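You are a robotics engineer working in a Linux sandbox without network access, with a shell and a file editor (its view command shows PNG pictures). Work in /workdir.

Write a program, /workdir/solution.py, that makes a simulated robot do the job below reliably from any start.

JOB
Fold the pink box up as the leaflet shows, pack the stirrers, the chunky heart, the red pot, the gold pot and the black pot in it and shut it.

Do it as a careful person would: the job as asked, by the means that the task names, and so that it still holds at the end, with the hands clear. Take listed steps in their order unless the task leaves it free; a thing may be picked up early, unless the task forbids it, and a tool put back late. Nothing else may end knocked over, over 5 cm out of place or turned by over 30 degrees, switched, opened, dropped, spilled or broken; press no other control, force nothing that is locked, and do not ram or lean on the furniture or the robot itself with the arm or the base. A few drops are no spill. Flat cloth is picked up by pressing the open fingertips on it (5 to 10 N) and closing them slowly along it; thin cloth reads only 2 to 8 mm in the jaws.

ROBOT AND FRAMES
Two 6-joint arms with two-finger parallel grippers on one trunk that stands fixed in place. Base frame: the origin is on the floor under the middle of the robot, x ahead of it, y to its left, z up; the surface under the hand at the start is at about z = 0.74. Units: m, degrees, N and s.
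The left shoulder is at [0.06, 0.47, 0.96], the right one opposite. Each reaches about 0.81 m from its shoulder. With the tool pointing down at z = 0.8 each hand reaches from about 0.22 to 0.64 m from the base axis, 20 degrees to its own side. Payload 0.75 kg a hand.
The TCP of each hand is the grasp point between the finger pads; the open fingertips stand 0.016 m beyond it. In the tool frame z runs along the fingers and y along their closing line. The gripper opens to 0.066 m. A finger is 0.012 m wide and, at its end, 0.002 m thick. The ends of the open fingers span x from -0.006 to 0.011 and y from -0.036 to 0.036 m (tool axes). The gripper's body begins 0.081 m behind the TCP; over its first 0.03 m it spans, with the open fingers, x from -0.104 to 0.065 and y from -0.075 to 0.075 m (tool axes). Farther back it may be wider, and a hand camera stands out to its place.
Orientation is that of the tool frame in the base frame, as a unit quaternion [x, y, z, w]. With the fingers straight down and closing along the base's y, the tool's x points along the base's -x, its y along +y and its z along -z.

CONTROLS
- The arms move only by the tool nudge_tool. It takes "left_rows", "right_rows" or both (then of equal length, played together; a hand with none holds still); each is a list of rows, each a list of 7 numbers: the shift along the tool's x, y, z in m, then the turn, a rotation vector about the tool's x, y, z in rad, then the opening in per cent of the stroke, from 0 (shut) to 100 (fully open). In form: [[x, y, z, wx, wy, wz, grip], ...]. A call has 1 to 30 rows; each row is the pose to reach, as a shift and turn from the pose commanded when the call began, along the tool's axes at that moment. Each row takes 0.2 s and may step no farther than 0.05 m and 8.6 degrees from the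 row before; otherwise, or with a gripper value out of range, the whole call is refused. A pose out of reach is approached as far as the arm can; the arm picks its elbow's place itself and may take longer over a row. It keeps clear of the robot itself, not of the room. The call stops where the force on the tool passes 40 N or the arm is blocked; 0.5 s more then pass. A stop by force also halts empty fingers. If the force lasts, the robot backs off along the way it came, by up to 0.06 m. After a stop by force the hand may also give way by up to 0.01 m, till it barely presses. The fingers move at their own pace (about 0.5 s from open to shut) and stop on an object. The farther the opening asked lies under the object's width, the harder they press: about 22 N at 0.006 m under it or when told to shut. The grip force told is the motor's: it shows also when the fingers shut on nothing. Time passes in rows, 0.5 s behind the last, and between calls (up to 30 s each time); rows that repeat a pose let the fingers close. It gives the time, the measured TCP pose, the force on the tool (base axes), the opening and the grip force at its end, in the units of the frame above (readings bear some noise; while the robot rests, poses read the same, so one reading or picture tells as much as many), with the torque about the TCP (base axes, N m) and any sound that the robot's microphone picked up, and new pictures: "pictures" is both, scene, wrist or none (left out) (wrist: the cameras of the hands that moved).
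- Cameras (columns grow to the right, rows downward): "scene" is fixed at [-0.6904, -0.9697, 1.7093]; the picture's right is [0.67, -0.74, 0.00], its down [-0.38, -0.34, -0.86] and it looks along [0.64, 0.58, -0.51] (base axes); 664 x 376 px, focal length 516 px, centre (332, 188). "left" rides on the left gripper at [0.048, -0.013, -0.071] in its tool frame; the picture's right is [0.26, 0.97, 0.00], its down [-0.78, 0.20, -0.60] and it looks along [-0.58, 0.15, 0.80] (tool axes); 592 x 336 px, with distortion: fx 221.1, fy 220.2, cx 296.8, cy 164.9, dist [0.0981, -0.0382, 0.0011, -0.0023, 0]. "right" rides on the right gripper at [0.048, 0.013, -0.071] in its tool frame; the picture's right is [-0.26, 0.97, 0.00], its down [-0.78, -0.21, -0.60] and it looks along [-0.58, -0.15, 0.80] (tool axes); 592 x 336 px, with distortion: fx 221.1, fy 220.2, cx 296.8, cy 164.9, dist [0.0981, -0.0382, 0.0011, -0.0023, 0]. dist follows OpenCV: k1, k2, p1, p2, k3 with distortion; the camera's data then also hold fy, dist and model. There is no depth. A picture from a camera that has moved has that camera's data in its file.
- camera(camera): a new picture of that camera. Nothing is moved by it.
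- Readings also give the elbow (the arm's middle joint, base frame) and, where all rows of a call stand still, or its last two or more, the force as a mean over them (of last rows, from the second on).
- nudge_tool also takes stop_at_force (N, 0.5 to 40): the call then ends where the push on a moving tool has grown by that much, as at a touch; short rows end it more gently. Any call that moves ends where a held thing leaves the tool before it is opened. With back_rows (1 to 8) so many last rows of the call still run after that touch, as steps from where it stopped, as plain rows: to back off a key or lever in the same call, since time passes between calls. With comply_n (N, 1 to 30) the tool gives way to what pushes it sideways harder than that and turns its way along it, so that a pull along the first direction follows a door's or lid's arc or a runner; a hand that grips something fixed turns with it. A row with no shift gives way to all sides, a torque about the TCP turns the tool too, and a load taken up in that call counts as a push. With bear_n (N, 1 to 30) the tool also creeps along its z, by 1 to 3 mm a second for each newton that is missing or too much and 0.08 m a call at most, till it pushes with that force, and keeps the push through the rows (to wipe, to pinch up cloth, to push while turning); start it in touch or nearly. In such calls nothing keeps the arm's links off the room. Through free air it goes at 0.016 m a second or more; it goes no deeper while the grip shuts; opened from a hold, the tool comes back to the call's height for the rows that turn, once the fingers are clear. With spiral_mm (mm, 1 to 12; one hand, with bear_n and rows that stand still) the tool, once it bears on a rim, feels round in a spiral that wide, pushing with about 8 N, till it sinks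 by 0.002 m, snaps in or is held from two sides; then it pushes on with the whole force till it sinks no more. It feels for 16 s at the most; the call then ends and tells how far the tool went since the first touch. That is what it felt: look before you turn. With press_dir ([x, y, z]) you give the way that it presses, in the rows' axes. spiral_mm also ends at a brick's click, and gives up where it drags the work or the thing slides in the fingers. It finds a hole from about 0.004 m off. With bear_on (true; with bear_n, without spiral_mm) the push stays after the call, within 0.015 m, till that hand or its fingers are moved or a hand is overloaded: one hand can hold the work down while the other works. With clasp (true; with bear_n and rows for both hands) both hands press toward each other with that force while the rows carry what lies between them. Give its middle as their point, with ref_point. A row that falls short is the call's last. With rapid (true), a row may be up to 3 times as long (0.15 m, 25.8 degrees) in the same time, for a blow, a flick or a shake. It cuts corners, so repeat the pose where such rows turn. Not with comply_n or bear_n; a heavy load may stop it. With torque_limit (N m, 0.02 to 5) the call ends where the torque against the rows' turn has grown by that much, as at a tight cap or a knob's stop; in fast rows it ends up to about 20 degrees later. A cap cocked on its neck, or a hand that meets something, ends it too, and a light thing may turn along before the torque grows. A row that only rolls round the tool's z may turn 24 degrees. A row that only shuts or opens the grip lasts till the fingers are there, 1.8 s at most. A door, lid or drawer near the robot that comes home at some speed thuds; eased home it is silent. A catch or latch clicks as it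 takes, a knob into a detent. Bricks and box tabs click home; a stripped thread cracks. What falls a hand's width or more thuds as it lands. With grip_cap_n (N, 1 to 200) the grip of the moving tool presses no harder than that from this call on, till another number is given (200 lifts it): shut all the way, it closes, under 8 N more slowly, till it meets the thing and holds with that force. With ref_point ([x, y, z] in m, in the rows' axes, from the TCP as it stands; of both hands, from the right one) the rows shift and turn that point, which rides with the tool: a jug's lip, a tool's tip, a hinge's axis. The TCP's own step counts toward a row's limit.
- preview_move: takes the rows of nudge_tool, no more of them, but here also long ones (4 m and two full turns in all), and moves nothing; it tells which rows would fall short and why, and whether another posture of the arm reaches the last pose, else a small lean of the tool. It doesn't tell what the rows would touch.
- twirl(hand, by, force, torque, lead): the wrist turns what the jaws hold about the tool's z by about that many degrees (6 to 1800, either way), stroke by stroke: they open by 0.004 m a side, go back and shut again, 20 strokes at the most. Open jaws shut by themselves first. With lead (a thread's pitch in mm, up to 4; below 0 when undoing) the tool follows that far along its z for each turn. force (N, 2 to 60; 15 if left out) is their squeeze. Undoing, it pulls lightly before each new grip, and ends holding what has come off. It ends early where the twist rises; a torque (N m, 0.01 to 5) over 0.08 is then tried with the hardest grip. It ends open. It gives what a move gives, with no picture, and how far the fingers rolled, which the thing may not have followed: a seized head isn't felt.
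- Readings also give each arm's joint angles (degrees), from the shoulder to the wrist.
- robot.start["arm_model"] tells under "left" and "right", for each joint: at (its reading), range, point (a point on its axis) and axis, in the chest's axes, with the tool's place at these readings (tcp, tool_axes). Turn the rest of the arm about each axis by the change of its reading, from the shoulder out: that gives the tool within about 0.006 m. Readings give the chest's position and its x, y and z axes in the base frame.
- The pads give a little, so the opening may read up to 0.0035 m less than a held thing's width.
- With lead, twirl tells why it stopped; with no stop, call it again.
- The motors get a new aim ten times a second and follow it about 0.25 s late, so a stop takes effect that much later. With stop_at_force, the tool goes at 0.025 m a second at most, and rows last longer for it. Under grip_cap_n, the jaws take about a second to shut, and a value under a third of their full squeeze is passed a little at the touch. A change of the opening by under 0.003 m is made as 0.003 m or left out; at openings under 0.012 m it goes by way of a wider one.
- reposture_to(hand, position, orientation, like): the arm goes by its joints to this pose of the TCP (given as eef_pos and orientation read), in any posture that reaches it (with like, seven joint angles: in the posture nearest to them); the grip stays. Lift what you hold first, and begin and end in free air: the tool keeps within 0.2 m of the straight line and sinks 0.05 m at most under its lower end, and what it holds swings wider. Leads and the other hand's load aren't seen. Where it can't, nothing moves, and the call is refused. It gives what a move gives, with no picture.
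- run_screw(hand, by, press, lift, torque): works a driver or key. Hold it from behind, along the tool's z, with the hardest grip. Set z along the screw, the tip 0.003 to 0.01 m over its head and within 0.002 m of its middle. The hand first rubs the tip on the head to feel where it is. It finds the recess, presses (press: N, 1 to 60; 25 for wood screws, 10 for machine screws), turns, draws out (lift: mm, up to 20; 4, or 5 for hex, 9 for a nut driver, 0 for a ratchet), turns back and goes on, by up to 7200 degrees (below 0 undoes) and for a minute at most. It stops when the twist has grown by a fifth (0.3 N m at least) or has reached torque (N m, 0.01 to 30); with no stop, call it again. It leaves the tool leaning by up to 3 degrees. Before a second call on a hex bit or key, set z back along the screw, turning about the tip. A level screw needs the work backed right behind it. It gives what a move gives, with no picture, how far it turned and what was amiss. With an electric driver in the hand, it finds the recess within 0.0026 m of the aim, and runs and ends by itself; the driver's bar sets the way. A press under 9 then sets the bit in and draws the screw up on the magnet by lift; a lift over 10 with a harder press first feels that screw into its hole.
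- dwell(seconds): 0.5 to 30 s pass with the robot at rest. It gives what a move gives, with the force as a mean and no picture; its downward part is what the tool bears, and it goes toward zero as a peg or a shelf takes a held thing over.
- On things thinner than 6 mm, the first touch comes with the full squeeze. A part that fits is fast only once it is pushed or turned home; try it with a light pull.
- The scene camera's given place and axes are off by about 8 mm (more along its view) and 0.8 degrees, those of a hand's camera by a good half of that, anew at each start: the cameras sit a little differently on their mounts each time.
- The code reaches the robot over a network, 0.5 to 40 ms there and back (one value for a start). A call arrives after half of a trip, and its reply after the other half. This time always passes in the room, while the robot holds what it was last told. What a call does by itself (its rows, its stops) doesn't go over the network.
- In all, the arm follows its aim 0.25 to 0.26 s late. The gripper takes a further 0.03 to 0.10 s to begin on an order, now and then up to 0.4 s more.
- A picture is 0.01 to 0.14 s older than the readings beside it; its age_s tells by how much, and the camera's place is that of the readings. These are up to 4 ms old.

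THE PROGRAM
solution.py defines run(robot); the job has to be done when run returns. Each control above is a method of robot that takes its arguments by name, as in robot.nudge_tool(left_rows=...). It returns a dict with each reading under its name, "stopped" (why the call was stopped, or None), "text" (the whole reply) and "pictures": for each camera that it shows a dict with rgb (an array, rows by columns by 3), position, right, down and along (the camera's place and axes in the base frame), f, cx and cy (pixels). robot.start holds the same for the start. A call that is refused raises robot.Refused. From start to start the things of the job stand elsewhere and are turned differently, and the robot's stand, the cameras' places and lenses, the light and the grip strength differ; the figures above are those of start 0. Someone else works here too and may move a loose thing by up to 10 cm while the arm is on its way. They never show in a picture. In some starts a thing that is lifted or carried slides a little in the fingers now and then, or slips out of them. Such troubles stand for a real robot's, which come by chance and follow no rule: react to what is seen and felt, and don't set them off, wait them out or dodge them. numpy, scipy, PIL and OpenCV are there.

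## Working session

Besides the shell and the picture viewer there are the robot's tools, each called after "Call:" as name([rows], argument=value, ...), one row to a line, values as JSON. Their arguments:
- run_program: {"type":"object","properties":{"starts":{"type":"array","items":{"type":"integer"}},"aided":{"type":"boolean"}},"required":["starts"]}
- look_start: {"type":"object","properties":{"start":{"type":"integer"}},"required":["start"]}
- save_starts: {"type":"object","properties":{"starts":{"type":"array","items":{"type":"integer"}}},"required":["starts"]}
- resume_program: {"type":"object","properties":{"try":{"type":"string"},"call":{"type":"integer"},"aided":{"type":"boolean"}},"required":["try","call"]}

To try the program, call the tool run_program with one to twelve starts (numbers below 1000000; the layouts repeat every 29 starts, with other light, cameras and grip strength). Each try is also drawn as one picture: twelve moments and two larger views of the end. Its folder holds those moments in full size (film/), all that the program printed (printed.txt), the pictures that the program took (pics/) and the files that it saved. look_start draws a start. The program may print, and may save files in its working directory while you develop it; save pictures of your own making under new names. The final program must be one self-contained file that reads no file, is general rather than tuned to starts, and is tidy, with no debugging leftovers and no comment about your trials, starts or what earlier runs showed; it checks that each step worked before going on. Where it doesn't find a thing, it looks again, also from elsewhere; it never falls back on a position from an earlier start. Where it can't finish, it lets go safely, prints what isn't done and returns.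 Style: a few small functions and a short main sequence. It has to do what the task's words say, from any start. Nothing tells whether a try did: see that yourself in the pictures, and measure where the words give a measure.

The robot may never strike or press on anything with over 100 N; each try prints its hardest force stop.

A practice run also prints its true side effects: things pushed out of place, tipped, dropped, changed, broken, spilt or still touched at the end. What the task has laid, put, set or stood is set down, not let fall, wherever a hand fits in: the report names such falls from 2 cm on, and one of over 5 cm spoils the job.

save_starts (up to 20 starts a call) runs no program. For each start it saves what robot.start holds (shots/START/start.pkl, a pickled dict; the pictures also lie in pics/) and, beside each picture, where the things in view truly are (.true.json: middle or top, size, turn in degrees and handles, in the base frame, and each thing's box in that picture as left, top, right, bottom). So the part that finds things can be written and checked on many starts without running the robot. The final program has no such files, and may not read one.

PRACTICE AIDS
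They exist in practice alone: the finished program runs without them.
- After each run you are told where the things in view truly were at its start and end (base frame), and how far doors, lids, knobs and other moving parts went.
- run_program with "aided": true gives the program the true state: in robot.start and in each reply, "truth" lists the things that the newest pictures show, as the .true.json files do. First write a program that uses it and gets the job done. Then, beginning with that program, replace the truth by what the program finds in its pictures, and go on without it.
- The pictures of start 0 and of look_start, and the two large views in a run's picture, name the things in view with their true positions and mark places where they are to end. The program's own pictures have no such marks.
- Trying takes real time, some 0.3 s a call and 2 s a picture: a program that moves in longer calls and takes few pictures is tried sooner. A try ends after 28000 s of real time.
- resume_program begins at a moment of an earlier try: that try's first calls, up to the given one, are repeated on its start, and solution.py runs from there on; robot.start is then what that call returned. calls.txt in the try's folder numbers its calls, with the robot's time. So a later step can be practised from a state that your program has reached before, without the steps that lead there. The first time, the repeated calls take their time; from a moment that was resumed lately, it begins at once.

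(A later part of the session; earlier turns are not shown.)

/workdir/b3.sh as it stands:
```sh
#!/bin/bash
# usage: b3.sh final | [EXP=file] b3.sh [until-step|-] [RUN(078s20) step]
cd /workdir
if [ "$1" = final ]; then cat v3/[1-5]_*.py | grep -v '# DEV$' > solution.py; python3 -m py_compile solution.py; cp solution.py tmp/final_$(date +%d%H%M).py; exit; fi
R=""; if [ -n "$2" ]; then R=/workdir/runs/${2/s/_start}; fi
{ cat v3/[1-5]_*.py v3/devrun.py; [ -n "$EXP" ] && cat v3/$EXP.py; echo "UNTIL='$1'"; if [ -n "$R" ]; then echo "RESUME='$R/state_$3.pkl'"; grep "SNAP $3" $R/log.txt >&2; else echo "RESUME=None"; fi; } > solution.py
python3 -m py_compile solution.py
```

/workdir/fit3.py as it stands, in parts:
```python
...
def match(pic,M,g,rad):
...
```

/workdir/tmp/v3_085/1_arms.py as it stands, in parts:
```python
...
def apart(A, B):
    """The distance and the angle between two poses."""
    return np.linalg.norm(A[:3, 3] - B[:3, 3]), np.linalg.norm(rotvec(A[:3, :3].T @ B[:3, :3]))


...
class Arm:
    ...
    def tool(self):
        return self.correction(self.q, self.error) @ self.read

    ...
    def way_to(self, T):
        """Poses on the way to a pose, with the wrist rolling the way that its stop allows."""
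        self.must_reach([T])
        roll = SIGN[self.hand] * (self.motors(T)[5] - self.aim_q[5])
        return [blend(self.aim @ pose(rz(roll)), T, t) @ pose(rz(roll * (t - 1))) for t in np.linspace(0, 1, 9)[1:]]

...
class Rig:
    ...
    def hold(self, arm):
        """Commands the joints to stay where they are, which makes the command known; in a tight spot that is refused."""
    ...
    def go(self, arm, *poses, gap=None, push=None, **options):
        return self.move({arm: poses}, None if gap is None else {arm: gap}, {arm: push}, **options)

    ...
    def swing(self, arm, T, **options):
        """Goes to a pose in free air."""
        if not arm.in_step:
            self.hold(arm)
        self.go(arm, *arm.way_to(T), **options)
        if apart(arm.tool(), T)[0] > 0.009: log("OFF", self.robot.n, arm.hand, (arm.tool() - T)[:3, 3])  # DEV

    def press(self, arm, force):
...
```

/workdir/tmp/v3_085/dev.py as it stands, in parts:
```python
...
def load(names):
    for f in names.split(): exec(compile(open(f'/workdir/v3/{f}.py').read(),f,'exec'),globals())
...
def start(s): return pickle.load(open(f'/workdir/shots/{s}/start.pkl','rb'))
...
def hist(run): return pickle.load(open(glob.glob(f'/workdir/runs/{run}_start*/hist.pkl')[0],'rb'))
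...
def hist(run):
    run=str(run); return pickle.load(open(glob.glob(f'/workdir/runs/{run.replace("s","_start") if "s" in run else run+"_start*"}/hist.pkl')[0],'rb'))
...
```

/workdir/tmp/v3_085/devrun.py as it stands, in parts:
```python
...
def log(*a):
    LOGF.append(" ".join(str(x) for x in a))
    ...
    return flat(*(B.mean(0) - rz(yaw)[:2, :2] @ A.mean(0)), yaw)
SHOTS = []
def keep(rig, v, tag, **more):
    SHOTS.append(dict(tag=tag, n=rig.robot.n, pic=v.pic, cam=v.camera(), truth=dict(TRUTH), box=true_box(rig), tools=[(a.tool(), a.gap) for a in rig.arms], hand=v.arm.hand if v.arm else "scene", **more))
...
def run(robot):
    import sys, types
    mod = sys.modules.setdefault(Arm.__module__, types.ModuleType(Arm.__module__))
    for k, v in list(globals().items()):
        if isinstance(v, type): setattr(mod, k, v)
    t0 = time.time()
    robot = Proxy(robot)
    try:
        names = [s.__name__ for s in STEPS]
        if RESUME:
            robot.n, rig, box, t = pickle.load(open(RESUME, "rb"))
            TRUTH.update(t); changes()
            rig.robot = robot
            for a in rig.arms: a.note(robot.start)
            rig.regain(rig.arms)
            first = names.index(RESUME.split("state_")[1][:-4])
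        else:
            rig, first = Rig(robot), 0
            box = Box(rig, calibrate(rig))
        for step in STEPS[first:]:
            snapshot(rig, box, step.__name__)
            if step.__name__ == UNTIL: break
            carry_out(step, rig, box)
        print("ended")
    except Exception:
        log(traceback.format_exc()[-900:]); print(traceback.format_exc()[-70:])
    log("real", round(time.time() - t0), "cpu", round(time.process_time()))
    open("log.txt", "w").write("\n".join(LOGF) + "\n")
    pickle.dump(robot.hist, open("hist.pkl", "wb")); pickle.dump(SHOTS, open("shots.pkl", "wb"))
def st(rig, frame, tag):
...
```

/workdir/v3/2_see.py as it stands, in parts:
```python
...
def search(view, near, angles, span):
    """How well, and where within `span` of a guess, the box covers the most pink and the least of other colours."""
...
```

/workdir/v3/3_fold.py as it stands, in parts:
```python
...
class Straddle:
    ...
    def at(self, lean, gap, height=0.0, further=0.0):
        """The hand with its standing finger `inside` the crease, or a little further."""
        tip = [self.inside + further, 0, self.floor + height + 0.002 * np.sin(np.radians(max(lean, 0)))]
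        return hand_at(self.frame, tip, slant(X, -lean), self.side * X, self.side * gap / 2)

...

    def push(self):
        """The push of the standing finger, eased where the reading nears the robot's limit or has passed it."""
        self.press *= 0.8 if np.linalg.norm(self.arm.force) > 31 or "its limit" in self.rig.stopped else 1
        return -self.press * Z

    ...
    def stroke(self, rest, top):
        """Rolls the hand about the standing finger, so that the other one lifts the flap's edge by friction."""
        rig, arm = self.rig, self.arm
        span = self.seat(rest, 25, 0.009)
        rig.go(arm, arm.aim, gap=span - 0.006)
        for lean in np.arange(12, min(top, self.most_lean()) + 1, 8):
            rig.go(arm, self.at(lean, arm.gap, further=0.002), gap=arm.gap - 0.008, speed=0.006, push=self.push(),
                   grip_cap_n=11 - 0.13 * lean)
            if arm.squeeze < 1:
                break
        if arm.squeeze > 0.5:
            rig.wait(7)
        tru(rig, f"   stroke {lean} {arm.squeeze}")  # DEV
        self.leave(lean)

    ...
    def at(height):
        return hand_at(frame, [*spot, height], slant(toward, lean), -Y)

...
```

```bash
cd /workdir && grep -c "" runs/0[789]*/log.txt | wc -l; grep -h "OFF" runs/0[789]*/log.txt | wc -l; grep "OFF" runs/0[789]*/log.txt | cut -c1-110 | head -50; sed -n 1,70p v3/dev.py
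```

```text
67
23
runs/076_start30/log.txt:OFF 611 left [ 0.0004 -0.0229  0.0201]
runs/076_start30/log.txt:OFF 627 left [ 0.0012 -0.0195  0.0172]
runs/076_start30/log.txt:OFF 643 left [ 0.0007 -0.0231  0.0197]
runs/076_start30/log.txt:OFF 659 left [ 0.0008 -0.0207  0.0188]
runs/076_start30/log.txt:OFF 675 left [-0.0005 -0.0234  0.0207]
runs/076_start30/log.txt:OFF 691 left [ 0.0009 -0.0219  0.0192]
runs/076_start30/log.txt:OFF 707 left [ 0.0019 -0.0198  0.0172]
runs/076_start30/log.txt:OFF 747 left [ 0.0004 -0.0226  0.0193]
runs/076_start30/log.txt:OFF 763 left [ 0.0014 -0.0207  0.0179]
runs/076_start30/log.txt:OFF 779 left [ 0.0015 -0.0195  0.0175]
runs/076_start30/log.txt:OFF 795 left [ 0.0006 -0.0231  0.0199]
runs/076_start30/log.txt:OFF 811 left [ 0.0007 -0.0224  0.0187]
runs/076_start30/log.txt:OFF 827 left [ 0.0002 -0.023   0.0199]
runs/076_start30/log.txt:OFF 843 left [ 0.0008 -0.022   0.0195]
runs/076_start30/log.txt:OFF 859 left [ 0.0009 -0.0207  0.0185]
runs/077_start102/log.txt:OFF 28 right [ 0.0244 -0.0083  0.0242]
runs/082_start95/log.txt:OFF 28 right [ 0.0151 -0.0159  0.0214]
runs/082_start95/log.txt:OFF 58 right [ 0.0174 -0.0177  0.0209]
runs/082_start95/log.txt:OFF 88 right [ 0.0123 -0.0136  0.02  ]
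runs/089_start141/log.txt:OFF 368 right [ 0.0148 -0.0046  0.0057]
runs/089_start141/log.txt:OFF 372 right [0.0517 0.015  0.0094]
runs/090_start141/log.txt:OFF 368 right [ 0.0148 -0.0046  0.0057]
runs/090_start141/log.txt:OFF 372 right [0.0517 0.015  0.0094]
import json,glob,sys,os,time,pickle
from PIL import Image
def load(names):
    for f in names.split(): exec(compile(open(f'/workdir/v3/{f}.py').read(),f,'exec'),globals())
load('1_arms 2_see 3_fold 4_pack 5_shut')
np.set_printoptions(precision=4,suppress=True,linewidth=200)
log=print
def shots(run): return pickle.load(open(glob.glob(f'/workdir/runs/{run}_start*/shots.pkl')[0],'rb'))
def angles_of(s): return {k:v['now'] for k,v in s['truth'].items() if 'now' in v}
log=print; tru=note=noted=lambda *a,**k:None
class FakeArm:
    def __init__(s,shot):
        tool,s.gap=shot['tools'][shot['hand']=='right']; s.mount=inv(tool)@shot['cam']; s.error=np.zeros(15); s.q=None; s.balance=shot.get("balance",np.ones(3))
def view_of(s):
    v=View(s['pic'],None if s['hand']=='scene' else FakeArm(s)); v.camera=lambda: s['cam']; return v
def draw(v,T,angles,fit=None,k=1.5):
    Ts=frames(angles); o,p,al,ac=visible_edges(Ts,T[:3,3],1/v.pic['f']); P=placed(Ts[o],p); ok=v.shows(T,P)
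    im=cv2.resize(v.pic['rgb'],None,fx=k,fy=k,interpolation=cv2.INTER_CUBIC)
    for a in v.pixels(T,P[ok]): cv2.circle(im,tuple(((a+.5)*k-.5).round().astype(int)),1,(0,0,255),-1)
    if fit:
        for a,c in zip(fit.match.found,fit.close): cv2.circle(im,tuple(((a+.5)*k-.5).round().astype(int)),1,(0,255,0) if c else (255,255,0),-1)
    return im[::-1,::-1] if v.arm else im
def save(ims,cols=2):
    h,w=max(i.shape[0] for i in ims),max(i.shape[1] for i in ims); M=np.zeros((h*((len(ims)+cols-1)//cols),w*min(cols,len(ims)),3),np.uint8)
    for i,im in enumerate(ims): M[h*(i//cols):h*(i//cols)+im.shape[0],w*(i%cols):w*(i%cols)+im.shape[1]]=im
    Image.fromarray(M).save('/workdir/tmp/m.png')
def truth(s):
    allt={}
    for c in ['scene','left','right']:
        for t in json.load(open(f'/workdir/shots/{s}/pics/000_{c}.true.json'))['things']: allt[t['name']]=t
    return allt
def truebox(s):
    t=truth(s); b=t['pink box']
    a=np.array(t['pink box right side']['centre'])-np.array(t['pink box left side']['centre']) if 'pink box left side' in t and 'pink box right side' in t else None
    return flat(*b['centre'][:2],np.arctan2(a[1],a[0]) if a is not None else np.radians(b['yaw']))
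def start(s): return pickle.load(open(f'/workdir/shots/{s}/start.pkl','rb'))
def planar(T): return np.array([T[0, 3], T[1, 3], np.arctan2(T[1, 0], T[0, 0]) % (2 * np.pi)])
def err(A,B): return ((planar(A)-planar(B))*[1e3,1e3,57.3]).round().astype(int)
def balls(hand,T,gap=0.0):
    b=[(0.004,s*(gap/2+0.002+0.2*d),0.016-d,0.005+0.22*d) for s in(-1,1) for d in np.arange(0,0.09,0.015)]
    b+=[(0,y,-0.1,0.022) for y in np.linspace(-0.055,0.055,6)]+[(x,y,-0.1,0.024) for x in(-0.04,-0.08) for y in (-0.012,0.012)]+[(0.05,0,-0.085,0.025)]
    b+=[(0,0,z,0.035) for z in(-0.13,-0.16,-0.2)]
    b=np.array(b); P=np.c_[apply(T,b[:,:3]),b[:,3]]
    q=ik(hand,T)
    if q is None: return None
    e=SHOULDER[hand]+rz(SIGN[hand]*q[0])@ry(q[1]+UPPER_LEAN)[:,2]*UPPER; w=T[:3,3]-HAND*T[:3,2]
    return np.r_[P,[[*(w+(e-w)*t),0.035] for t in np.linspace(0,1,10)]]
def clear(TL,TR,gl=0.0,gr=0.0):
    a,b=balls('left',TL,gl),balls('right',TR,gr)
    if a is None or b is None: return np.nan
    return round(1e3*(np.linalg.norm(a[:,None,:3]-b[None,:,:3],axis=2)-a[:,None,3]-b[None,:,3]).min())
def Q(hand,T):
    q=ik(hand,T); return None if q is None else np.degrees(q).round()
def hist(run): return pickle.load(open(glob.glob(f'/workdir/runs/{run}_start*/hist.pkl')[0],'rb'))
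def state(run,name):
    sys.modules['<run_path>']=sys.modules['__main__']
    return pickle.load(open(glob.glob(f'/workdir/runs/{run}_start*/state_{name}.pkl')[0],'rb'))
def trace(run,name,a,b,hand,names=(),off=0):
    n,rig,box,_=state(run,name); arm=rig.arms[hand=='right']
    for k,c,r in hist(run):
        if a<=k<=b and hand+'_orientation' in r:
            arm.note(r); t={x['name'].replace('pink box ',''):x for x in r.get('truth') or []}; B=t.get('pink box')
            print(k,c[:5],(arm.tip(box.place,off*arm.gap/2)*1e3).round(1),round(arm.gap*1e3,1),arm.squeeze,arm.force,B and (round(B['centre'][0]*1e3),round(B['centre'][1]*1e3),B['yaw'],B['tilt']),[round(t[x]['now']) for x in names if x in t])
def hist(run):
    run=str(run); return pickle.load(open(glob.glob(f'/workdir/runs/{run.replace("s","_start") if "s" in run else run+"_start*"}/hist.pkl')[0],'rb'))
def rdir(run): return glob.glob(f'/workdir/runs/{run.replace("s","_start") if "s" in run else run+"_start*"}')[0]
def shots(run): return pickle.load(open(rdir(run)+'/shots.pkl','rb'))
def state(run,name):
    sys.modules['<run_path>']=sys.modules['__main__']
    return pickle.load(open(rdir(run)+f'/state_{name}.pkl','rb'))
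```

```bash
cd /workdir && cat > v3/e_text.py <<'EOF'
def run(robot):
    print(robot.start.get("stopped"), "|", "\n".join(l for l in robot.start["text"].split("\n") if not l.startswith(("left_", "chest", "truth")))[:900])
EOF
EXP=e_text ./b3.sh -; python3 - <<'EOF'
import glob,pickle,collections,re
c=collections.Counter()
for p in sorted(glob.glob('runs/0[789]*/hist.pkl')):
    for k,name,r in pickle.load(open(p,'rb')):
        for l in r['text'].split('\n'):
            if not re.match(r'^(left_|right_|time|chest|heard)',l):
                c[(name,bool(r.get('stopped')),re.sub(r'[-\d.]+','#',l)[:210])]+=1
for k,v in c.most_common(40): print(v,k)
EOF
```

```text
24184 ('nudge_tool', False, "right joints allow a turn about the tool's z of: [#, #]")
8875 ('nudge_tool', False, 'stops so far: #, the hardest at # N')
8382 ('nudge_tool', False, "left joints allow a turn about the tool's z of: [#, #]")
5402 ('camera', False, 'taken')
342 ('dwell', False, 'stops so far: #, the hardest at # N')
213 ('reposture_to', False, 'stops so far: #, the hardest at # N')
151 ('nudge_tool', False, 'stops so far: #')
112 ('nudge_tool', True, "right joints allow a turn about the tool's z of: [#, #]")
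108 ('nudge_tool', False, 'right hand out of reach, approached as far as the arm can: row # (row #: the arm would meet the other arm; short by # m and # degrees)')
83 ('nudge_tool', False, 'left hand out of reach, approached as far as the arm can: row # (row #: the arm would meet the other arm; short by # m and # degrees)')
77 ('nudge_tool', True, 'stops so far: #, the hardest at # N')
75 ('nudge_tool', False, "left hand out of reach, approached as far as the arm can: row # (row #: the arm would meet the robot's body; short by # m and # degrees)")
56 ('nudge_tool', True, 'stopped in row # (right hand): the held thing left the tool; the commanded pose is now the measured one')
48 ('nudge_tool', True, 'stopped in row # (left hand): the held thing left the tool; the commanded pose is now the measured one')
47 ('nudge_tool', True, 'stopped in row # (right hand): the force on the tool passed its limit at # N (the readings are from after the stop); the commanded pose is now the measured one')
41 ('nudge_tool', True, "left joints allow a turn about the tool's z of: [#, #]")
15 ('nudge_tool', False, "right hand out of reach, approached as far as the arm can: row # (row #: the arm would meet the robot's body; short by # m and # degrees)")
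14 ('reposture_to', True, 'stopped (right hand): the held thing left the tool; the commanded pose is now the measured one')
6 ('reposture_to', False, 'stops so far: #')
4 ('reposture_to', True, 'stops so far: #, the hardest at # N')
2 ('reposture_to', True, 'stopped (left hand): the held thing left the tool; the commanded pose is now the measured one')
2 ('dwell', True, 'stops so far: #, the hardest at # N')
2 ('dwell', True, 'stopped (right hand): the force on the tool passed its limit at # N (the readings are from after the stop); the commanded pose is now the measured one')
2 ('nudge_tool', True, 'stops so far: #')
2 ('nudge_tool', True, 'stopped in row # (right hand): the arm was blocked (hand on something outside); the commanded pose is now the measured one')
2 ('dwell', False, 'stops so far: #')
1 ('nudge_tool', False, 'left hand out of reach, approached as far as the arm can: row # (row #: the arm is stretched; short by # m and # degrees)')
```

Call:
resume_program(try="092_start154", call=470)

```text
start 154: the program ran to its end; ended at 935 s after 0 calls; force stops 0; side effects: none; picture: runs/096_start154/film.png
truly, at the start (base frame, m): pink box middle [0.447, -0.141, 0.741], turned 158.0 degrees; stirrers middle [0.477, 0.207, 0.748], turned 13.0 degrees; pink box inside top [0.446, -0.142, 0.743], turned 158.0 degrees; chunky heart middle [0.331, 0.122, 0.749], turned -47.0 degrees; red pot middle [0.543, 0.114, 0.755], turned 64.0 degrees; gold pot middle [0.345, 0.326, 0.755], turned 81.0 degrees; black pot middle [0.653, 0.201, 0.755], turned -97.0 degrees; pink box right side middle [0.333, -0.094, 0.741], turned to 0.0 degrees (shut 90.0, open 0.0); pink box right front ear middle [0.376, 0.01, 0.741], turned to -0.0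 degrees (shut 90.0, open 0.0); pink box right back ear middle [0.291, -0.198, 0.741], turned to 0.0 degrees (shut 90.0, open 0.0); pink box front wall middle [0.489, -0.037, 0.741], turned to -0.0 degrees (shut 90.0, open 0.0); pink box wall top middle [0.5, -0.01, 0.741], turned to -0.0 degrees (shut 90.0, open 0.0); pink box back wall middle [0.404, -0.245, 0.741], turned to -0.0 degrees (shut 90.0, open 0.0); pink box inner wall middle [0.511, 0.016, 0.741], turned to -0.0 degrees (shut 90.0, open 0.0); pink box right lid wing middle [0.259, -0.304, 0.741], turned to 0.0 degrees (shut 90.0, open 0.0); pink box lid middle [0.364, -0.344, 0.741], turned to 0.0 degrees (shut 90.0, open 0.0)
truly, at the end (base frame, m): pink box middle [0.404, -0.09, 0.792], turned -179.0 degrees; stirrers middle [0.477, 0.207, 0.748], turned 13.0 degrees; chunky heart middle [0.331, 0.122, 0.749], turned -47.0 degrees; red pot middle [0.543, 0.114, 0.755], turned 64.0 degrees; gold pot middle [0.345, 0.326, 0.755], turned 81.0 degrees; black pot middle [0.653, 0.201, 0.755], turned -97.0 degrees; pink box right lid wing middle [0.295, -0.298, 0.742], turned to 1.4 degrees (shut 90.0, open 0.0); pink box lid middle [0.407, -0.293, 0.742], turned to -0.5 degrees (shut 90.0, open 0.0); pink box right back ear middle [0.337, -0.175, 0.763], turned to 86.4 degrees (shut 90.0, open 0.0); pink box back wall middle [0.405, -0.186, 0.742], turned to 36.1 degrees (shut 90.0, open 0.0); pink box lid flap middle [0.409, -0.393, 0.751], turned to 27.7 degrees (shut 90.0, open 0.0); pink box right side middle [0.307, -0.106, 0.813], turned to 89.7 degrees (shut 90.0, open 0.0); pink box left lid wing middle [0.5, -0.295, 0.761], turned to 87.0 degrees (shut 90.0, open 0.0); pink box left side middle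 [0.501, -0.103, 0.813], turned to 89.6 degrees (shut 90.0, open 0.0); pink box wall top middle [0.403, -0.052, 0.882], turned to 93.3 degrees (shut 90.0, open 0.0); pink box inner wall middle [0.403, -0.04, 0.859], turned to 85.9 degrees (shut 90.0, open 0.0)
truly, parts that move: pink box right side turns from 90 (shut) to 0 (open) degrees: 0 at the start, 0 to 89.7 on the way, 89.7 at the end; pink box right front ear turns from 90 (shut) to 0 (open) degrees: -0 at the start, -0 to 89.6 on the way, 89.6 at the end; pink box right back ear turns from 90 (shut) to 0 (open) degrees: 0 at the start, 0 to 86.4 on the way, 86.4 at the end; pink box front wall turns from 90 (shut) to 0 (open) degrees: -0 at the start, -0 to -0 on the way, -0 at the end; pink box wall top turns from 90 (shut) to 0 (open) degrees: -0 at the start, -0 to 93.3 on the way, 93.3 at the end; pink box back wall turns from 90 (shut) to 0 (open) degrees: -0 at the start, -0 to 36.4 on the way, 36.1 at the end; pink box inner wall turns from 90 (shut) to 0 (open) degrees: -0 at the start, -0 to 85.9 on the way, 85.9 at the end; pink box right lid wing turns from 90 (shut) to 0 (open) degrees: 0 at the start, 0 to 17 on the way, 1.4 at the end
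None | time: 935.2
right_eef_pos: [0.3051, -0.2891, 0.7677]
right_orientation: [-0.687, 0.709, 0.117, -0.111]
right_contact_force: [-7.3, -2.5, 2.9]
right_wrist_torque: [-0.03, -0.16, -0.06]
right_finger_gap: 0.0393
right_gripper_force: 0.1
right_joint angles: [30.0, 26.1, 0.0, 119.2, 12.6, 51.4, -67.6]
right_elbow: [0.2208, -0.3768, 1.2027]
right joints allow a turn about the tool's z of: [240.0, -100.0]
```

```bash
cd /workdir && ls -d runs/08[2-9]*/log.txt runs/09*/log.txt | tr '\n' ' '; python3 - <<'EOF'
import glob,pickle,re
for p in sorted(glob.glob('runs/08[0-9]*/log.txt')+glob.glob('runs/09*/log.txt')):
    L=open(p).read().split('\n'); step=''
    for i,l in enumerate(L):
        if l.startswith('== SNAP'): step=l.split()[2]
        if l.startswith('STOP') and 'its limit' in l:
            prev=[x for x in L[:i] if x.startswith('[')][-2:]
            print(p[5:-8],step,l.split()[1],re.search(r'at (\d+)',l+' at 0').group(1),'|',' | '.join(re.sub(r'\s+',' ',x)[:62] for x in prev))
EOF
```

```text
runs/082_start91/log.txt runs/082_start92/log.txt runs/082_start93/log.txt runs/082_start94/log.txt runs/082_start95/log.txt runs/082_start96/log.txt runs/082_start97/log.txt runs/082_start98/log.txt runs/086_start141/log.txt runs/089_start141/log.txt runs/090_start141/log.txt runs/091_start141/log.txt runs/093_start149/log.txt runs/093_start154/log.txt runs/094_start154/log.txt 080_start110 raise_back 361 40 | [353] seat floor 3.8 gap 52.2/52.6 0.1  | [360] stroke 44 5.4 LF=53 
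082_start91 crease_lid 503 40 | [496] #44r 0.81 [405 -76 180] [ 5 10 -1] RLW:28/27 | [501] seat floor 3.1 gap 46.2/46.9 0.1 t35
082_start91 crease_lid 506 40 | [496] #44r 0.81 [405 -76 180] [ 5 10 -1] RLW:28/27 | [501] seat floor 3.1 gap 46.2/46.9 0.1 t35
082_start91 crease_lid 509 41 | [496] #44r 0.81 [405 -76 180] [ 5 10 -1] RLW:28/27 | [501] seat floor 3.1 gap 46.2/46.9 0.1 t35
082_start91 crease_lid 512 46 | [496] #44r 0.81 [405 -76 180] [ 5 10 -1] RLW:28/27 | [501] seat floor 3.1 gap 46.2/46.9 0.1 t35
082_start91 crease_lid 515 46 | [496] #44r 0.81 [405 -76 180] [ 5 10 -1] RLW:28/27 | [501] seat floor 3.1 gap 46.2/46.9 0.1 t35
082_start96 crease_lid 477 40 | [468] seat floor 3.3 gap 43.7/46.0 0.1 t34 | [475] stroke 44 5.4 RLW=84 t34
093_start154 crease_lid 496 40 | [489] #46r 0.81 [406 -77 180] [-1 12 -1] RLW:10/10 | [494] seat floor 3.6 gap 47.9/51.2 0.1 BW=35 t35
```

```bash
cd /workdir && python3 - <<'EOF'
import glob,pickle,re,numpy as np,collections
out=collections.defaultdict(list)
for p in sorted(glob.glob('runs/082*/log.txt')+glob.glob('runs/093*/log.txt')):
    L=open(p).read().split('\n'); H={k:r for k,c,r in pickle.load(open(p.replace('log.txt','hist.pkl'),'rb'))}
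    for i,l in enumerate(L):
        if 'seat floor' in l:
            a=int(re.match(r'\[(\d+)',l).group(1))
            e=next(x for x in L[i+1:] if 'stroke' in x or 'over' in x)
            b=int(re.match(r'\[(\d+)',e).group(1))
            look=[x for x in L[:i] if '#' in x][-1]
            name=re.findall(r'([A-Z]+):(-?\d+)/',look)
            name=[n for n in name if n[0] in('RLW','LLW','RS','LS','WT','LF')][-1]
            kind='stroke' if 'stroke' in e else 'over'
            F=[round(np.linalg.norm(H[k]['right_contact_force'])) for k in range(a-1,b+1) if 'right_contact_force' in H[k]]
            out[name[0],kind].append((name[1],F,e.split()[2]))
for k,v in sorted(out.items()):
    print(k,len(v),'max',sorted(max(F) for _,F,_ in v)[::max(1,len(v)//8)], max(max(F) for _,F,_ in v), 'at squeeze',sorted(F[2] for _,F,_ in v)[::max(1,len(v)//5)])
for x in out['RLW','stroke']: print(x)
EOF
```

```text
('LF', 'over') 8 max [31, 32, 32, 32, 32, 33, 33, 34] 34 at squeeze [29, 30, 30, 31, 31, 32, 32, 32]
('LF', 'stroke') 19 max [29, 32, 33, 34, 34, 34, 34, 35, 35, 37] 37 at squeeze [20, 21, 23, 25, 26, 28, 29]
('LLW', 'over') 15 max [23, 24, 25, 25, 26, 26, 26, 27, 27, 28, 28, 28, 30, 30, 31] 31 at squeeze [14, 15, 16, 17, 17]
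('LLW', 'stroke') 20 max [21, 23, 24, 26, 27, 28, 28, 29, 29, 30] 31 at squeeze [16, 18, 19, 20, 20]
('LS', 'over') 17 max [20, 22, 24, 25, 26, 27, 28, 29, 31] 31 at squeeze [14, 15, 15, 15, 16, 18]
('LS', 'stroke') 23 max [22, 22, 23, 24, 25, 26, 27, 28, 29, 31, 32, 36] 36 at squeeze [17, 19, 20, 20, 20, 23]
('RLW', 'over') 16 max [32, 32, 32, 33, 34, 34, 34, 35] 37 at squeeze [27, 29, 30, 30, 32, 34]
('RLW', 'stroke') 22 max [31, 32, 33, 33, 34, 34, 35, 36, 37, 38, 38] 39 at squeeze [23, 26, 27, 30, 31, 33]
('RS', 'over') 15 max [31, 31, 31, 31, 32, 32, 32, 33, 33, 33, 33, 34, 34, 35, 36] 36 at squeeze [26, 29, 30, 31, 32]
('RS', 'stroke') 18 max [32, 32, 33, 34, 34, 34, 35, 36, 38] 38 at squeeze [25, 27, 28, 29, 30, 30]
('WT', 'stroke') 11 max [24, 25, 25, 25, 26, 26, 26, 26, 27, 27, 29] 29 at squeeze [17, 19, 20, 21, 21, 22]
('-0', [30, 33, 33, 34, 35, 29, 31, 26, 25], '44')
('28', [30, 32, 31, 6, 6, 4, 6, 5, 1, 6, 6, 1, 7, 6, 3, 7, 7, 2, 4], '44')
('1', [28, 31, 29, 38, 36, 26], '28')
('11', [28, 31, 31, 29, 33, 31, 29, 29, 27], '44')
('-1', [14, 33, 32, 33, 31, 21], '28')
('7', [17, 34, 33, 29, 33, 28, 32, 30, 27], '44')
('-0', [29, 26, 27, 33, 35, 23], '28')
('9', [28, 32, 31, 29, 34, 32, 31, 32, 29], '44')
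('33', [25, 32, 24, 30], '12')
('-0', [24, 29, 29, 36, 26], '20')
('5', [22, 28, 27, 34, 31, 29, 34, 31, 29], '44')
('30', [24, 25, 24, 31, 30, 35, 33, 31, 28], '44')
('-1', [25, 31, 30, 38, 36, 21], '28')
('10', [22, 28, 26, 38, 33, 31, 31, 31, 28], '44')
('-1', [28, 26, 26, 37, 34, 20], '28')
('8', [29, 26, 25, 33, 32, 30, 32, 30, 26], '44')
('31', [28, 31, 23, 29], '12')
('0', [33, 32, 33, 32, 33, 28, 32, 28, 24], '44')
('29', [30, 28, 27, 39, 36, 32, 29, 32, 29], '44')
('-1', [22, 30, 32, 37, 31, 22], '28')
('10', [22, 32, 29, 5, 5, 2, 29], '20')
('13', [20, 30, 30, 38, 35, 33, 28, 32, 29], '44')
```

```bash
cd /workdir && cp -r v3 tmp/v3_092 && cat tmp/sub.py; python3 - <<'EOF'
import re
def sub(f,a,b):
    s=open(f).read(); assert s.count(a)==1,(f,a,s.count(a)); open(f,'w').write(s.replace(a,b))
sub('v3/1_arms.py','''        """Goes to a pose in free air."""
        if not arm.in_step:
            self.hold(arm)
        self.go(arm, *arm.way_to(T), **options)
        if apart(arm.tool(), T)[0] > 0.009: log("OFF", self.robot.n, arm.hand, (arm.tool() - T)[:3, 3])  # DEV
''','''        """Goes to a pose in free air; if the hand ends beside it, the command is set anew and it goes once more."""
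        for _ in range(2):
            if not arm.in_step:
                self.hold(arm)
            self.go(arm, *arm.way_to(T), **options)
            SWINGS.append((self.robot.n, arm.hand, *apart(arm.tool(), T)))  # DEV
            if apart(arm.tool(), T)[0] < 0.006:
                return
            log("OFF", self.robot.n, arm.hand, (arm.tool() - T)[:3, 3])  # DEV
            arm.in_step = False
''')
sub('v3/devrun.py','SHOTS = []\n','SHOTS, SWINGS = [], []\n')
sub('v3/devrun.py','pickle.dump(robot.hist,','pickle.dump(SWINGS, open("swings.pkl", "wb")); pickle.dump(robot.hist,')
sub('v3/3_fold.py','''    def push(self):
        """The push of the standing finger, eased where the reading nears the robot's limit or has passed it."""
        self.press *= 0.8 if np.linalg.norm(self.arm.force) > 31 or "its limit" in self.rig.stopped else 1
''','''    def push(self, most=31):
        """The push of the standing finger, eased where the reading nears the robot's limit or has passed it."""
        self.press *= 0.8 if np.linalg.norm(self.arm.force) > most or "its limit" in self.rig.stopped else 1
''')
sub('v3/3_fold.py','''            rig.go(arm, self.at(lean, arm.gap, further=0.002), gap=arm.gap - 0.008, speed=0.006, push=self.push(),
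                   grip_cap_n=11 - 0.13 * lean)
''','''            rig.go(arm, self.at(lean, arm.gap, further=0.002), gap=arm.gap - 0.008, speed=0.006,
                   push=self.push(24 if lean == 12 else 31), grip_cap_n=11 - 0.13 * lean)
''')
EOF
./b3.sh -
```

```text
def sub(p,*pairs):
    s=open(p).read()
    for a,b in pairs:
        assert s.count(a)==1,(p,a,s.count(a))
        s=s.replace(a,b)
    open(p,'w').write(s)
```

Call:
run_program(starts=[31,33,34,35,36,37], aided=true)

```text
start 31: the program ran to its end; ended at 1464 s after 744 calls; force stops 0; side effects: none; picture: runs/097_start31/film.png
truly, at the start (base frame, m): pink box middle [0.379, -0.1, 0.741], turned 153.0 degrees; stirrers middle [0.325, 0.311, 0.748], turned -90.0 degrees; pink box inside top [0.379, -0.102, 0.743], turned 153.0 degrees; chunky heart middle [0.402, 0.305, 0.749], turned -86.0 degrees; red pot middle [0.394, 0.149, 0.755], turned -108.0 degrees; gold pot middle [0.52, 0.116, 0.755], turned 116.0 degrees; black pot middle [0.525, 0.27, 0.755], turned 175.0 degrees; pink box right side middle [0.27, -0.046, 0.741], turned to 0.0 degrees (shut 90.0, open 0.0); pink box front wall middle [0.43, 0.0, 0.741], turned to -0.0 degrees (shut 90.0, open 0.0); pink box right front ear middle [0.321, 0.055, 0.741], turned to -0.0 degrees (shut 90.0, open 0.0); pink box wall top middle [0.443, 0.026, 0.741], turned to -0.0 degrees (shut 90.0, open 0.0); pink box inner wall middle [0.455, 0.051, 0.741], turned to -0.0 degrees (shut 90.0, open 0.0); pink box back wall middle [0.329, -0.201, 0.741], turned to -0.0 degrees (shut 90.0, open 0.0); pink box right back ear middle [0.22, -0.146, 0.741], turned to 0.0 degrees (shut 90.0, open 0.0); pink box left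 side middle [0.488, -0.155, 0.741], turned to 0.0 degrees (shut 90.0, open 0.0); pink box left front ear middle [0.539, -0.055, 0.741], turned to -0.0 degrees (shut 90.0, open 0.0)
truly, at the end (base frame, m): pink box back wall middle [0.379, -0.158, 0.767], turned to 87.7 degrees (shut 90.0, open 0.0); pink box lid middle [0.379, -0.077, 0.789], turned to 94.5 degrees (shut 90.0, open 0.0); pink box wall top middle [0.379, 0.013, 0.793], turned to 90.3 degrees (shut 90.0, open 0.0); pink box right lid wing middle [0.288, -0.075, 0.769], turned to 93.2 degrees (shut 90.0, open 0.0); pink box right side middle [0.282, -0.07, 0.767], turned to 89.6 degrees (shut 90.0, open 0.0); pink box front wall middle [0.379, 0.017, 0.767], turned to 89.5 degrees (shut 90.0, open 0.0); pink box inner wall middle [0.379, 0.01, 0.767], turned to 89.2 degrees (shut 90.0, open 0.0); pink box lid flap middle [0.379, 0.005, 0.765], turned to 84.9 degrees (shut 90.0, open 0.0); pink box left side middle [0.476, -0.07, 0.767], turned to 89.6 degrees (shut 90.0, open 0.0); box leaflet middle [0.677, -0.13, 0.873], turned -84.0 degrees
truly, parts that move: pink box right side turns from 90 (shut) to 0 (open) degrees: 0 at the start, 0 to 128.8 on the way, 89.6 at the end; pink box front wall turns from 90 (shut) to 0 (open) degrees: -0 at the start, -2.3 to 90.7 on the way, 89.5 at the end; pink box right front ear turns from 90 (shut) to 0 (open) degrees: -0 at the start, -0.5 to 147.2 on the way, 89.6 at the end; pink box wall top turns from 90 (shut) to 0 (open) degrees: -0 at the start, -0.2 to 93.8 on the way, 90.3 at the end; pink box inner wall turns from 90 (shut) to 0 (open) degrees: -0 at the start, -0.8 to 109.8 on the way, 89.2 at the end; pink box back wall turns from 90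 (shut) to 0 (open) degrees: -0 at the start, -0.5 to 90.5 on the way, 87.7 at the end; pink box right back ear turns from 90 (shut) to 0 (open) degrees: 0 at the start, 0 to 148.4 on the way, 89.5 at the end; pink box left side turns from 90 (shut) to 0 (open) degrees: 0 at the start, 0 to 141.4 on the way, 89.6 at the end
ended

start 33: the program ran to its end; ended at 1447 s after 730 calls; force stops 0; side effects: none; picture: runs/097_start33/film.png
truly, at the start (base frame, m): pink box middle [0.428, -0.074, 0.741], turned -180.0 degrees; stirrers middle [0.353, 0.224, 0.748], turned 93.0 degrees; pink box inside top [0.428, -0.076, 0.743], turned -180.0 degrees; chunky heart middle [0.371, 0.36, 0.749], turned 138.0 degrees; red pot middle [0.527, 0.258, 0.755], turned 6.0 degrees; black pot middle [0.541, 0.185, 0.755], turned -5.0 degrees; pink box right side middle [0.306, -0.075, 0.741], turned to 0.0 degrees (shut 90.0, open 0.0); pink box right front ear middle [0.306, 0.038, 0.741], turned to -0.0 degrees (shut 90.0, open 0.0); pink box right back ear middle [0.306, -0.186, 0.741], turned to 0.0 degrees (shut 90.0, open 0.0); pink box front wall middle [0.428, 0.038, 0.741], turned to -0.0 degrees (shut 90.0, open 0.0); pink box wall top middle [0.428, 0.067, 0.741], turned to -0.0 degrees (shut 90.0, open 0.0); pink box back wall middle [0.428, -0.187, 0.741], turned to -0.0 degrees (shut 90.0, open 0.0); pink box inner wall middle [0.428, 0.095, 0.741], turned to -0.0 degrees (shut 90.0, open 0.0); pink box right lid wing middle [0.316, -0.297, 0.741], turned to 0.0 degrees (shut 90.0, open 0.0); pink box left side middle [0.55, -0.074, 0.741], turned to 0.0 degrees (shut 90.0, open 0.0); pink box lid middle [0.428, -0.294, 0.741],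 turned to 0.0 degrees (shut 90.0, open 0.0)
truly, at the end (base frame, m): pink box back wall middle [0.372, -0.152, 0.767], turned to 87.7 degrees (shut 90.0, open 0.0); pink box lid middle [0.37, -0.072, 0.789], turned to 94.6 degrees (shut 90.0, open 0.0); pink box wall top middle [0.369, 0.019, 0.793], turned to 88.2 degrees (shut 90.0, open 0.0); pink box right lid wing middle [0.279, -0.071, 0.769], turned to 93.6 degrees (shut 90.0, open 0.0); pink box right side middle [0.273, -0.066, 0.767], turned to 89.7 degrees (shut 90.0, open 0.0); pink box front wall middle [0.369, 0.022, 0.767], turned to 89.4 degrees (shut 90.0, open 0.0); pink box inner wall middle [0.369, 0.015, 0.768], turned to 91.0 degrees (shut 90.0, open 0.0); pink box left side middle [0.467, -0.063, 0.767], turned to 89.7 degrees (shut 90.0, open 0.0)
truly, parts that move: pink box right side turns from 90 (shut) to 0 (open) degrees: 0 at the start, 0 to 129.3 on the way, 89.7 at the end; pink box right front ear turns from 90 (shut) to 0 (open) degrees: -0 at the start, -1.4 to 147 on the way, 89.6 at the end; pink box right back ear turns from 90 (shut) to 0 (open) degrees: 0 at the start, -1.4 to 148 on the way, 89.5 at the end; pink box front wall turns from 90 (shut) to 0 (open) degrees: -0 at the start, -1.3 to 90.7 on the way, 89.4 at the end; pink box wall top turns from 90 (shut) to 0 (open) degrees: -0 at the start, -0.1 to 91.9 on the way, 88.2 at the end; pink box back wall turns from 90 (shut) to 0 (open) degrees: -0 at the start, -1 to 90.5 on the way, 87.7 at the end; pink box inner wall turns from 90 (shut) to 0 (open) degrees: -0 at the start, -0.7 to 109.5 on the way, 91 at the end; pink box right lid wing turns from 90 (shut) to 0 (open) degrees: 0 at the start, 0 to 158.3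 on the way, 93.6 at the end
ended

start 34: the program ran to its end; ended at 1443 s after 733 calls; force stops 0; side effects: none; picture: runs/097_start34/film.png
truly, at the start (base frame, m): pink box middle [0.396, -0.075, 0.741], turned 149.0 degrees; stirrers middle [0.395, 0.353, 0.748], turned -92.0 degrees; pink box inside top [0.395, -0.077, 0.743], turned 149.0 degrees; chunky heart middle [0.443, 0.194, 0.749], turned -50.0 degrees; red pot middle [0.322, 0.194, 0.755], turned 56.0 degrees; gold pot middle [0.28, 0.344, 0.755], turned 98.0 degrees; black pot middle [0.545, 0.132, 0.755], turned -78.0 degrees; pink box right side middle [0.292, -0.011, 0.741], turned to 0.0 degrees (shut 90.0, open 0.0); pink box right back ear middle [0.234, -0.107, 0.741], turned to 0.0 degrees (shut 90.0, open 0.0); pink box back wall middle [0.338, -0.171, 0.741], turned to -0.0 degrees (shut 90.0, open 0.0); pink box right front ear middle [0.351, 0.085, 0.741], turned to -0.0 degrees (shut 90.0, open 0.0); pink box front wall middle [0.455, 0.021, 0.741], turned to -0.0 degrees (shut 90.0, open 0.0); pink box right lid wing middle [0.185, -0.206, 0.741], turned to 0.0 degrees (shut 90.0, open 0.0); pink box wall top middle [0.47, 0.045, 0.741], turned to -0.0 degrees (shut 90.0, open 0.0); pink box lid middle [0.282, -0.262, 0.741], turned to 0.0 degrees (shut 90.0, open 0.0); pink box inner wall middle [0.485, 0.07, 0.741], turned to -0.0 degrees (shut 90.0, open 0.0)
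truly, at the end (base frame, m): pink box back wall middle [0.381, -0.154, 0.767], turned to 87.7 degrees (shut 90.0, open 0.0); pink box lid middle [0.382, -0.073, 0.789], turned to 94.6 degrees (shut 90.0, open 0.0); pink box wall top middle [0.382, 0.017, 0.793], turned to 89.1 degrees (shut 90.0, open 0.0); pink box right lid wing middle [0.291, -0.071, 0.769], turned to 92.4 degrees (shut 90.0, open 0.0); pink box right side middle [0.285, -0.066, 0.767], turned to 89.7 degrees (shut 90.0, open 0.0); pink box front wall middle [0.382, 0.021, 0.767], turned to 89.4 degrees (shut 90.0, open 0.0); pink box inner wall middle [0.382, 0.013, 0.768], turned to 90.1 degrees (shut 90.0, open 0.0); pink box left side middle [0.478, -0.067, 0.767], turned to 89.7 degrees (shut 90.0, open 0.0)
truly, parts that move: pink box right side turns from 90 (shut) to 0 (open) degrees: 0 at the start, 0 to 132.2 on the way, 89.7 at the end; pink box right back ear turns from 90 (shut) to 0 (open) degrees: 0 at the start, -0.1 to 147.7 on the way, 89.5 at the end; pink box back wall turns from 90 (shut) to 0 (open) degrees: -0 at the start, -0.1 to 90.5 on the way, 87.7 at the end; pink box right front ear turns from 90 (shut) to 0 (open) degrees: -0 at the start, -0.1 to 147.4 on the way, 89.6 at the end; pink box front wall turns from 90 (shut) to 0 (open) degrees: -0 at the start, -2.8 to 90.8 on the way, 89.4 at the end; pink box right lid wing turns from 90 (shut) to 0 (open) degrees: 0 at the start, 0 to 156.4 on the way, 92.4 at the end; pink box wall top turns from 90 (shut) to 0 (open) degrees: -0 at the start, -0.1 to 92.6 on the way, 89.1 at the end; pink box lid turns from 90 (shut) to 0 (open) degrees: 0 at the start, -1.2 to 94.7 on the way, 94.6 at the end
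ended

start 35: the program ran to its end; ended at 1402 s after 711 calls; force stops 0; side effects: none; picture: runs/097_start35/film.png
truly, at the start (base frame, m): pink box middle [0.418, -0.027, 0.741], turned 179.0 degrees; stirrers middle [0.563, 0.289, 0.748], turned -175.0 degrees; pink box inside top [0.418, -0.029, 0.743], turned 179.0 degrees; chunky heart middle [0.38, 0.311, 0.749], turned -162.0 degrees; red pot middle [0.3, 0.184, 0.755], turned 52.0 degrees; gold pot middle [0.284, 0.333, 0.755], turned -79.0 degrees; black pot middle [0.385, 0.194, 0.755], turned 39.0 degrees; pink box right side middle [0.296, -0.025, 0.741], turned to 0.0 degrees (shut 90.0, open 0.0); pink box right front ear middle [0.299, 0.088, 0.741], turned to -0.0 degrees (shut 90.0, open 0.0); pink box right back ear middle [0.294, -0.136, 0.741], turned to 0.0 degrees (shut 90.0, open 0.0); pink box front wall middle [0.421, 0.085, 0.741], turned to -0.0 degrees (shut 90.0, open 0.0); pink box back wall middle [0.416, -0.139, 0.741], turned to -0.0 degrees (shut 90.0, open 0.0); pink box wall top middle [0.421, 0.114, 0.741], turned to -0.0 degrees (shut 90.0, open 0.0); pink box inner wall middle [0.422, 0.142, 0.741], turned to -0.0 degrees (shut 90.0, open 0.0); pink box left side middle [0.54, -0.03, 0.741], turned to 0.0 degrees (shut 90.0, open 0.0); pink box left front ear middle [0.543, 0.083, 0.741], turned to -0.0 degrees (shut 90.0, open 0.0)
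truly, at the end (base frame, m): pink box back wall middle [0.37, -0.152, 0.767], turned to 87.7 degrees (shut 90.0, open 0.0); pink box lid middle [0.371, -0.072, 0.789], turned to 94.6 degrees (shut 90.0, open 0.0); pink box wall top middle [0.372, 0.019, 0.793], turned to 89.9 degrees (shut 90.0, open 0.0); pink box right lid wing middle [0.279, -0.069, 0.769], turned to 90.9 degrees (shut 90.0, open 0.0); pink box right side middle [0.274, -0.064, 0.767], turned to 89.7 degrees (shut 90.0, open 0.0); pink box front wall middle [0.372, 0.022, 0.767], turned to 89.4 degrees (shut 90.0, open 0.0); pink box inner wall middle [0.372, 0.015, 0.767], turned to 89.3 degrees (shut 90.0, open 0.0); pink box left side middle [0.468, -0.065, 0.767], turned to 89.7 degrees (shut 90.0, open 0.0)
truly, parts that move: pink box right side turns from 90 (shut) to 0 (open) degrees: 0 at the start, 0 to 133.1 on the way, 89.7 at the end; pink box right front ear turns from 90 (shut) to 0 (open) degrees: -0 at the start, -0.3 to 148.1 on the way, 89.6 at the end; pink box right back ear turns from 90 (shut) to 0 (open) degrees: 0 at the start, 0 to 148.1 on the way, 89.5 at the end; pink box front wall turns from 90 (shut) to 0 (open) degrees: -0 at the start, -0.7 to 90.8 on the way, 89.4 at the end; pink box back wall turns from 90 (shut) to 0 (open) degrees: -0 at the start, -0.1 to 90.5 on the way, 87.7 at the end; pink box wall top turns from 90 (shut) to 0 (open) degrees: -0 at the start, -0.1 to 93.4 on the way, 89.9 at the end; pink box inner wall turns from 90 (shut) to 0 (open) degrees: -0 at the start, -1.3 to 109.4 on the way, 89.3 at the end; pink box left side turns from 90 (shut) to 0 (open) degrees: 0 at the start, 0 to 142.4 on the way, 89.7 at the end
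ended

start 36: the program ran to its end; ended at 1457 s after 754 calls; force stops 0; side effects: none; picture: runs/097_start36/film.png
truly, at the start (base frame, m): pink box middle [0.414, -0.136, 0.741], turned 170.0 degrees; stirrers middle [0.528, 0.24, 0.748], turned -75.0 degrees; pink box inside top [0.414, -0.138, 0.743], turned 170.0 degrees; chunky heart middle [0.631, 0.252, 0.749], turned 89.0 degrees; red pot middle [0.349, 0.149, 0.755], turned 163.0 degrees; gold pot middle [0.499, 0.35, 0.755], turned 85.0 degrees; black pot middle [0.485, 0.124, 0.755], turned 43.0 degrees; pink box right front ear middle [0.312, -0.005, 0.741], turned to -0.0 degrees (shut 90.0, open 0.0); pink box right side middle [0.293, -0.116, 0.741], turned to 0.0 degrees (shut 90.0, open 0.0); pink box front wall middle [0.433, -0.026, 0.741], turned to -0.0 degrees (shut 90.0, open 0.0); pink box wall top middle [0.438, 0.003, 0.741], turned to -0.0 degrees (shut 90.0, open 0.0); pink box right back ear middle [0.275, -0.226, 0.741], turned to 0.0 degrees (shut 90.0, open 0.0); pink box inner wall middle [0.442, 0.031, 0.741], turned to -0.0 degrees (shut 90.0, open 0.0); pink box back wall middle [0.395, -0.247, 0.741], turned to -0.0 degrees (shut 90.0, open 0.0); pink box left front ear middle [0.553, -0.046, 0.741], turned to -0.0 degrees (shut 90.0, open 0.0); pink box left side middle [0.534, -0.157, 0.741], turned to 0.0 degrees (shut 90.0, open 0.0)
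truly, at the end (base frame, m): pink box middle [0.379, -0.066, 0.741], turned 180.0 degrees; pink box back wall middle [0.379, -0.154, 0.767], turned to 87.6 degrees (shut 90.0, open 0.0); pink box lid middle [0.379, -0.073, 0.789], turned to 94.7 degrees (shut 90.0, open 0.0); pink box wall top middle [0.379, 0.017, 0.792], turned to 90.9 degrees (shut 90.0, open 0.0); pink box right lid wing middle [0.286, -0.071, 0.769], turned to 88.0 degrees (shut 90.0, open 0.0); pink box right side middle [0.282, -0.066, 0.767], turned to 89.7 degrees (shut 90.0, open 0.0); pink box front wall middle [0.379, 0.021, 0.767], turned to 89.5 degrees (shut 90.0, open 0.0); pink box inner wall middle [0.379, 0.014, 0.767], turned to 88.8 degrees (shut 90.0, open 0.0); pink box left side middle [0.475, -0.067, 0.767], turned to 89.7 degrees (shut 90.0, open 0.0)
truly, parts that move: pink box right front ear turns from 90 (shut) to 0 (open) degrees: -0 at the start, -0.1 to 146.9 on the way, 89.6 at the end; pink box right side turns from 90 (shut) to 0 (open) degrees: 0 at the start, 0 to 130.8 on the way, 89.7 at the end; pink box front wall turns from 90 (shut) to 0 (open) degrees: -0 at the start, -1.1 to 92.4 on the way, 89.5 at the end; pink box wall top turns from 90 (shut) to 0 (open) degrees: -0 at the start, -0.1 to 93.8 on the way, 90.9 at the end; pink box right back ear turns from 90 (shut) to 0 (open) degrees: 0 at the start, -0.1 to 146.6 on the way, 89.5 at the end; pink box inner wall turns from 90 (shut) to 0 (open) degrees: -0 at the start, -0.8 to 109.4 on the way, 88.8 at the end; pink box back wall turns from 90 (shut) to 0 (open) degrees: -0 at the start, -0.6 to 90.5 on the way, 87.6 at the end; pink box left front ear turns from 90 (shut) to 0 (open) degrees: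 -0 at the start, -13.6 to 144.6 on the way, 89.6 at the end
ended

start 37: the program ran to its end; ended at 1539 s after 777 calls; force stops 1, the hardest at 44 N; side effects: none; picture: runs/097_start37/film.png
truly, at the start (base frame, m): pink box middle [0.33, -0.06, 0.741], turned 152.0 degrees; stirrers middle [0.371, 0.363, 0.748], turned -174.0 degrees; pink box inside top [0.33, -0.062, 0.743], turned 152.0 degrees; chunky heart middle [0.565, 0.283, 0.749], turned 124.0 degrees; red pot middle [0.477, 0.354, 0.755], turned -44.0 degrees; gold pot middle [0.345, 0.183, 0.755], turned -3.0 degrees; black pot middle [0.472, 0.25, 0.755], turned 11.0 degrees; pink box right side middle [0.222, -0.003, 0.741], turned to 0.0 degrees (shut 90.0, open 0.0); pink box right front ear middle [0.275, 0.096, 0.741], turned to -0.0 degrees (shut 90.0, open 0.0); pink box front wall middle [0.383, 0.039, 0.741], turned to -0.0 degrees (shut 90.0, open 0.0); pink box wall top middle [0.396, 0.065, 0.741], turned to -0.0 degrees (shut 90.0, open 0.0); pink box inner wall middle [0.41, 0.09, 0.741], turned to -0.0 degrees (shut 90.0, open 0.0); pink box back wall middle [0.278, -0.159, 0.741], turned to -0.0 degrees (shut 90.0, open 0.0); pink box left side middle [0.438, -0.117, 0.741], turned to 0.0 degrees (shut 90.0, open 0.0); pink box left front ear middle [0.491, -0.018, 0.741], turned to -0.0 degrees (shut 90.0, open 0.0); pink box left back ear middle [0.386, -0.216, 0.741], turned to 0.0 degrees (shut 90.0, open 0.0)
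truly, at the end (base frame, m): pink box back wall middle [0.383, -0.201, 0.767], turned to 88.0 degrees (shut 90.0, open 0.0); pink box lid middle [0.383, -0.12, 0.789], turned to 94.3 degrees (shut 90.0, open 0.0); pink box right lid wing middle [0.292, -0.117, 0.769], turned to 93.4 degrees (shut 90.0, open 0.0); pink box right side middle [0.287, -0.113, 0.767], turned to 89.6 degrees (shut 90.0, open 0.0); pink box left side middle [0.48, -0.114, 0.767], turned to 89.6 degrees (shut 90.0, open 0.0); pink box wall top middle [0.383, -0.03, 0.793], turned to 89.9 degrees (shut 90.0, open 0.0); pink box inner wall middle [0.383, -0.034, 0.767], turned to 89.3 degrees (shut 90.0, open 0.0); pink box front wall middle [0.383, -0.026, 0.767], turned to 89.4 degrees (shut 90.0, open 0.0)
truly, parts that move: pink box right side turns from 90 (shut) to 0 (open) degrees: 0 at the start, 0 to 129.1 on the way, 89.6 at the end; pink box right front ear turns from 90 (shut) to 0 (open) degrees: -0 at the start, -0.8 to 147.8 on the way, 89.6 at the end; pink box front wall turns from 90 (shut) to 0 (open) degrees: -0 at the start, -2.8 to 90.7 on the way, 89.4 at the end; pink box wall top turns from 90 (shut) to 0 (open) degrees: -0 at the start, -0.1 to 93.6 on the way, 89.9 at the end; pink box inner wall turns from 90 (shut) to 0 (open) degrees: -0 at the start, -0.9 to 109.8 on the way, 89.3 at the end; pink box back wall turns from 90 (shut) to 0 (open) degrees: -0 at the start, -0.3 to 90.5 on the way, 88 at the end; pink box left side turns from 90 (shut) to 0 (open) degrees: 0 at the start, 0 to 143.1 on the way, 89.6 at the end; pink box left front ear turns from 90 (shut) to 0 (open) degrees: -0 at the start, -19.4 to 145.3 on the way, 89.6 at the end
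ended
```

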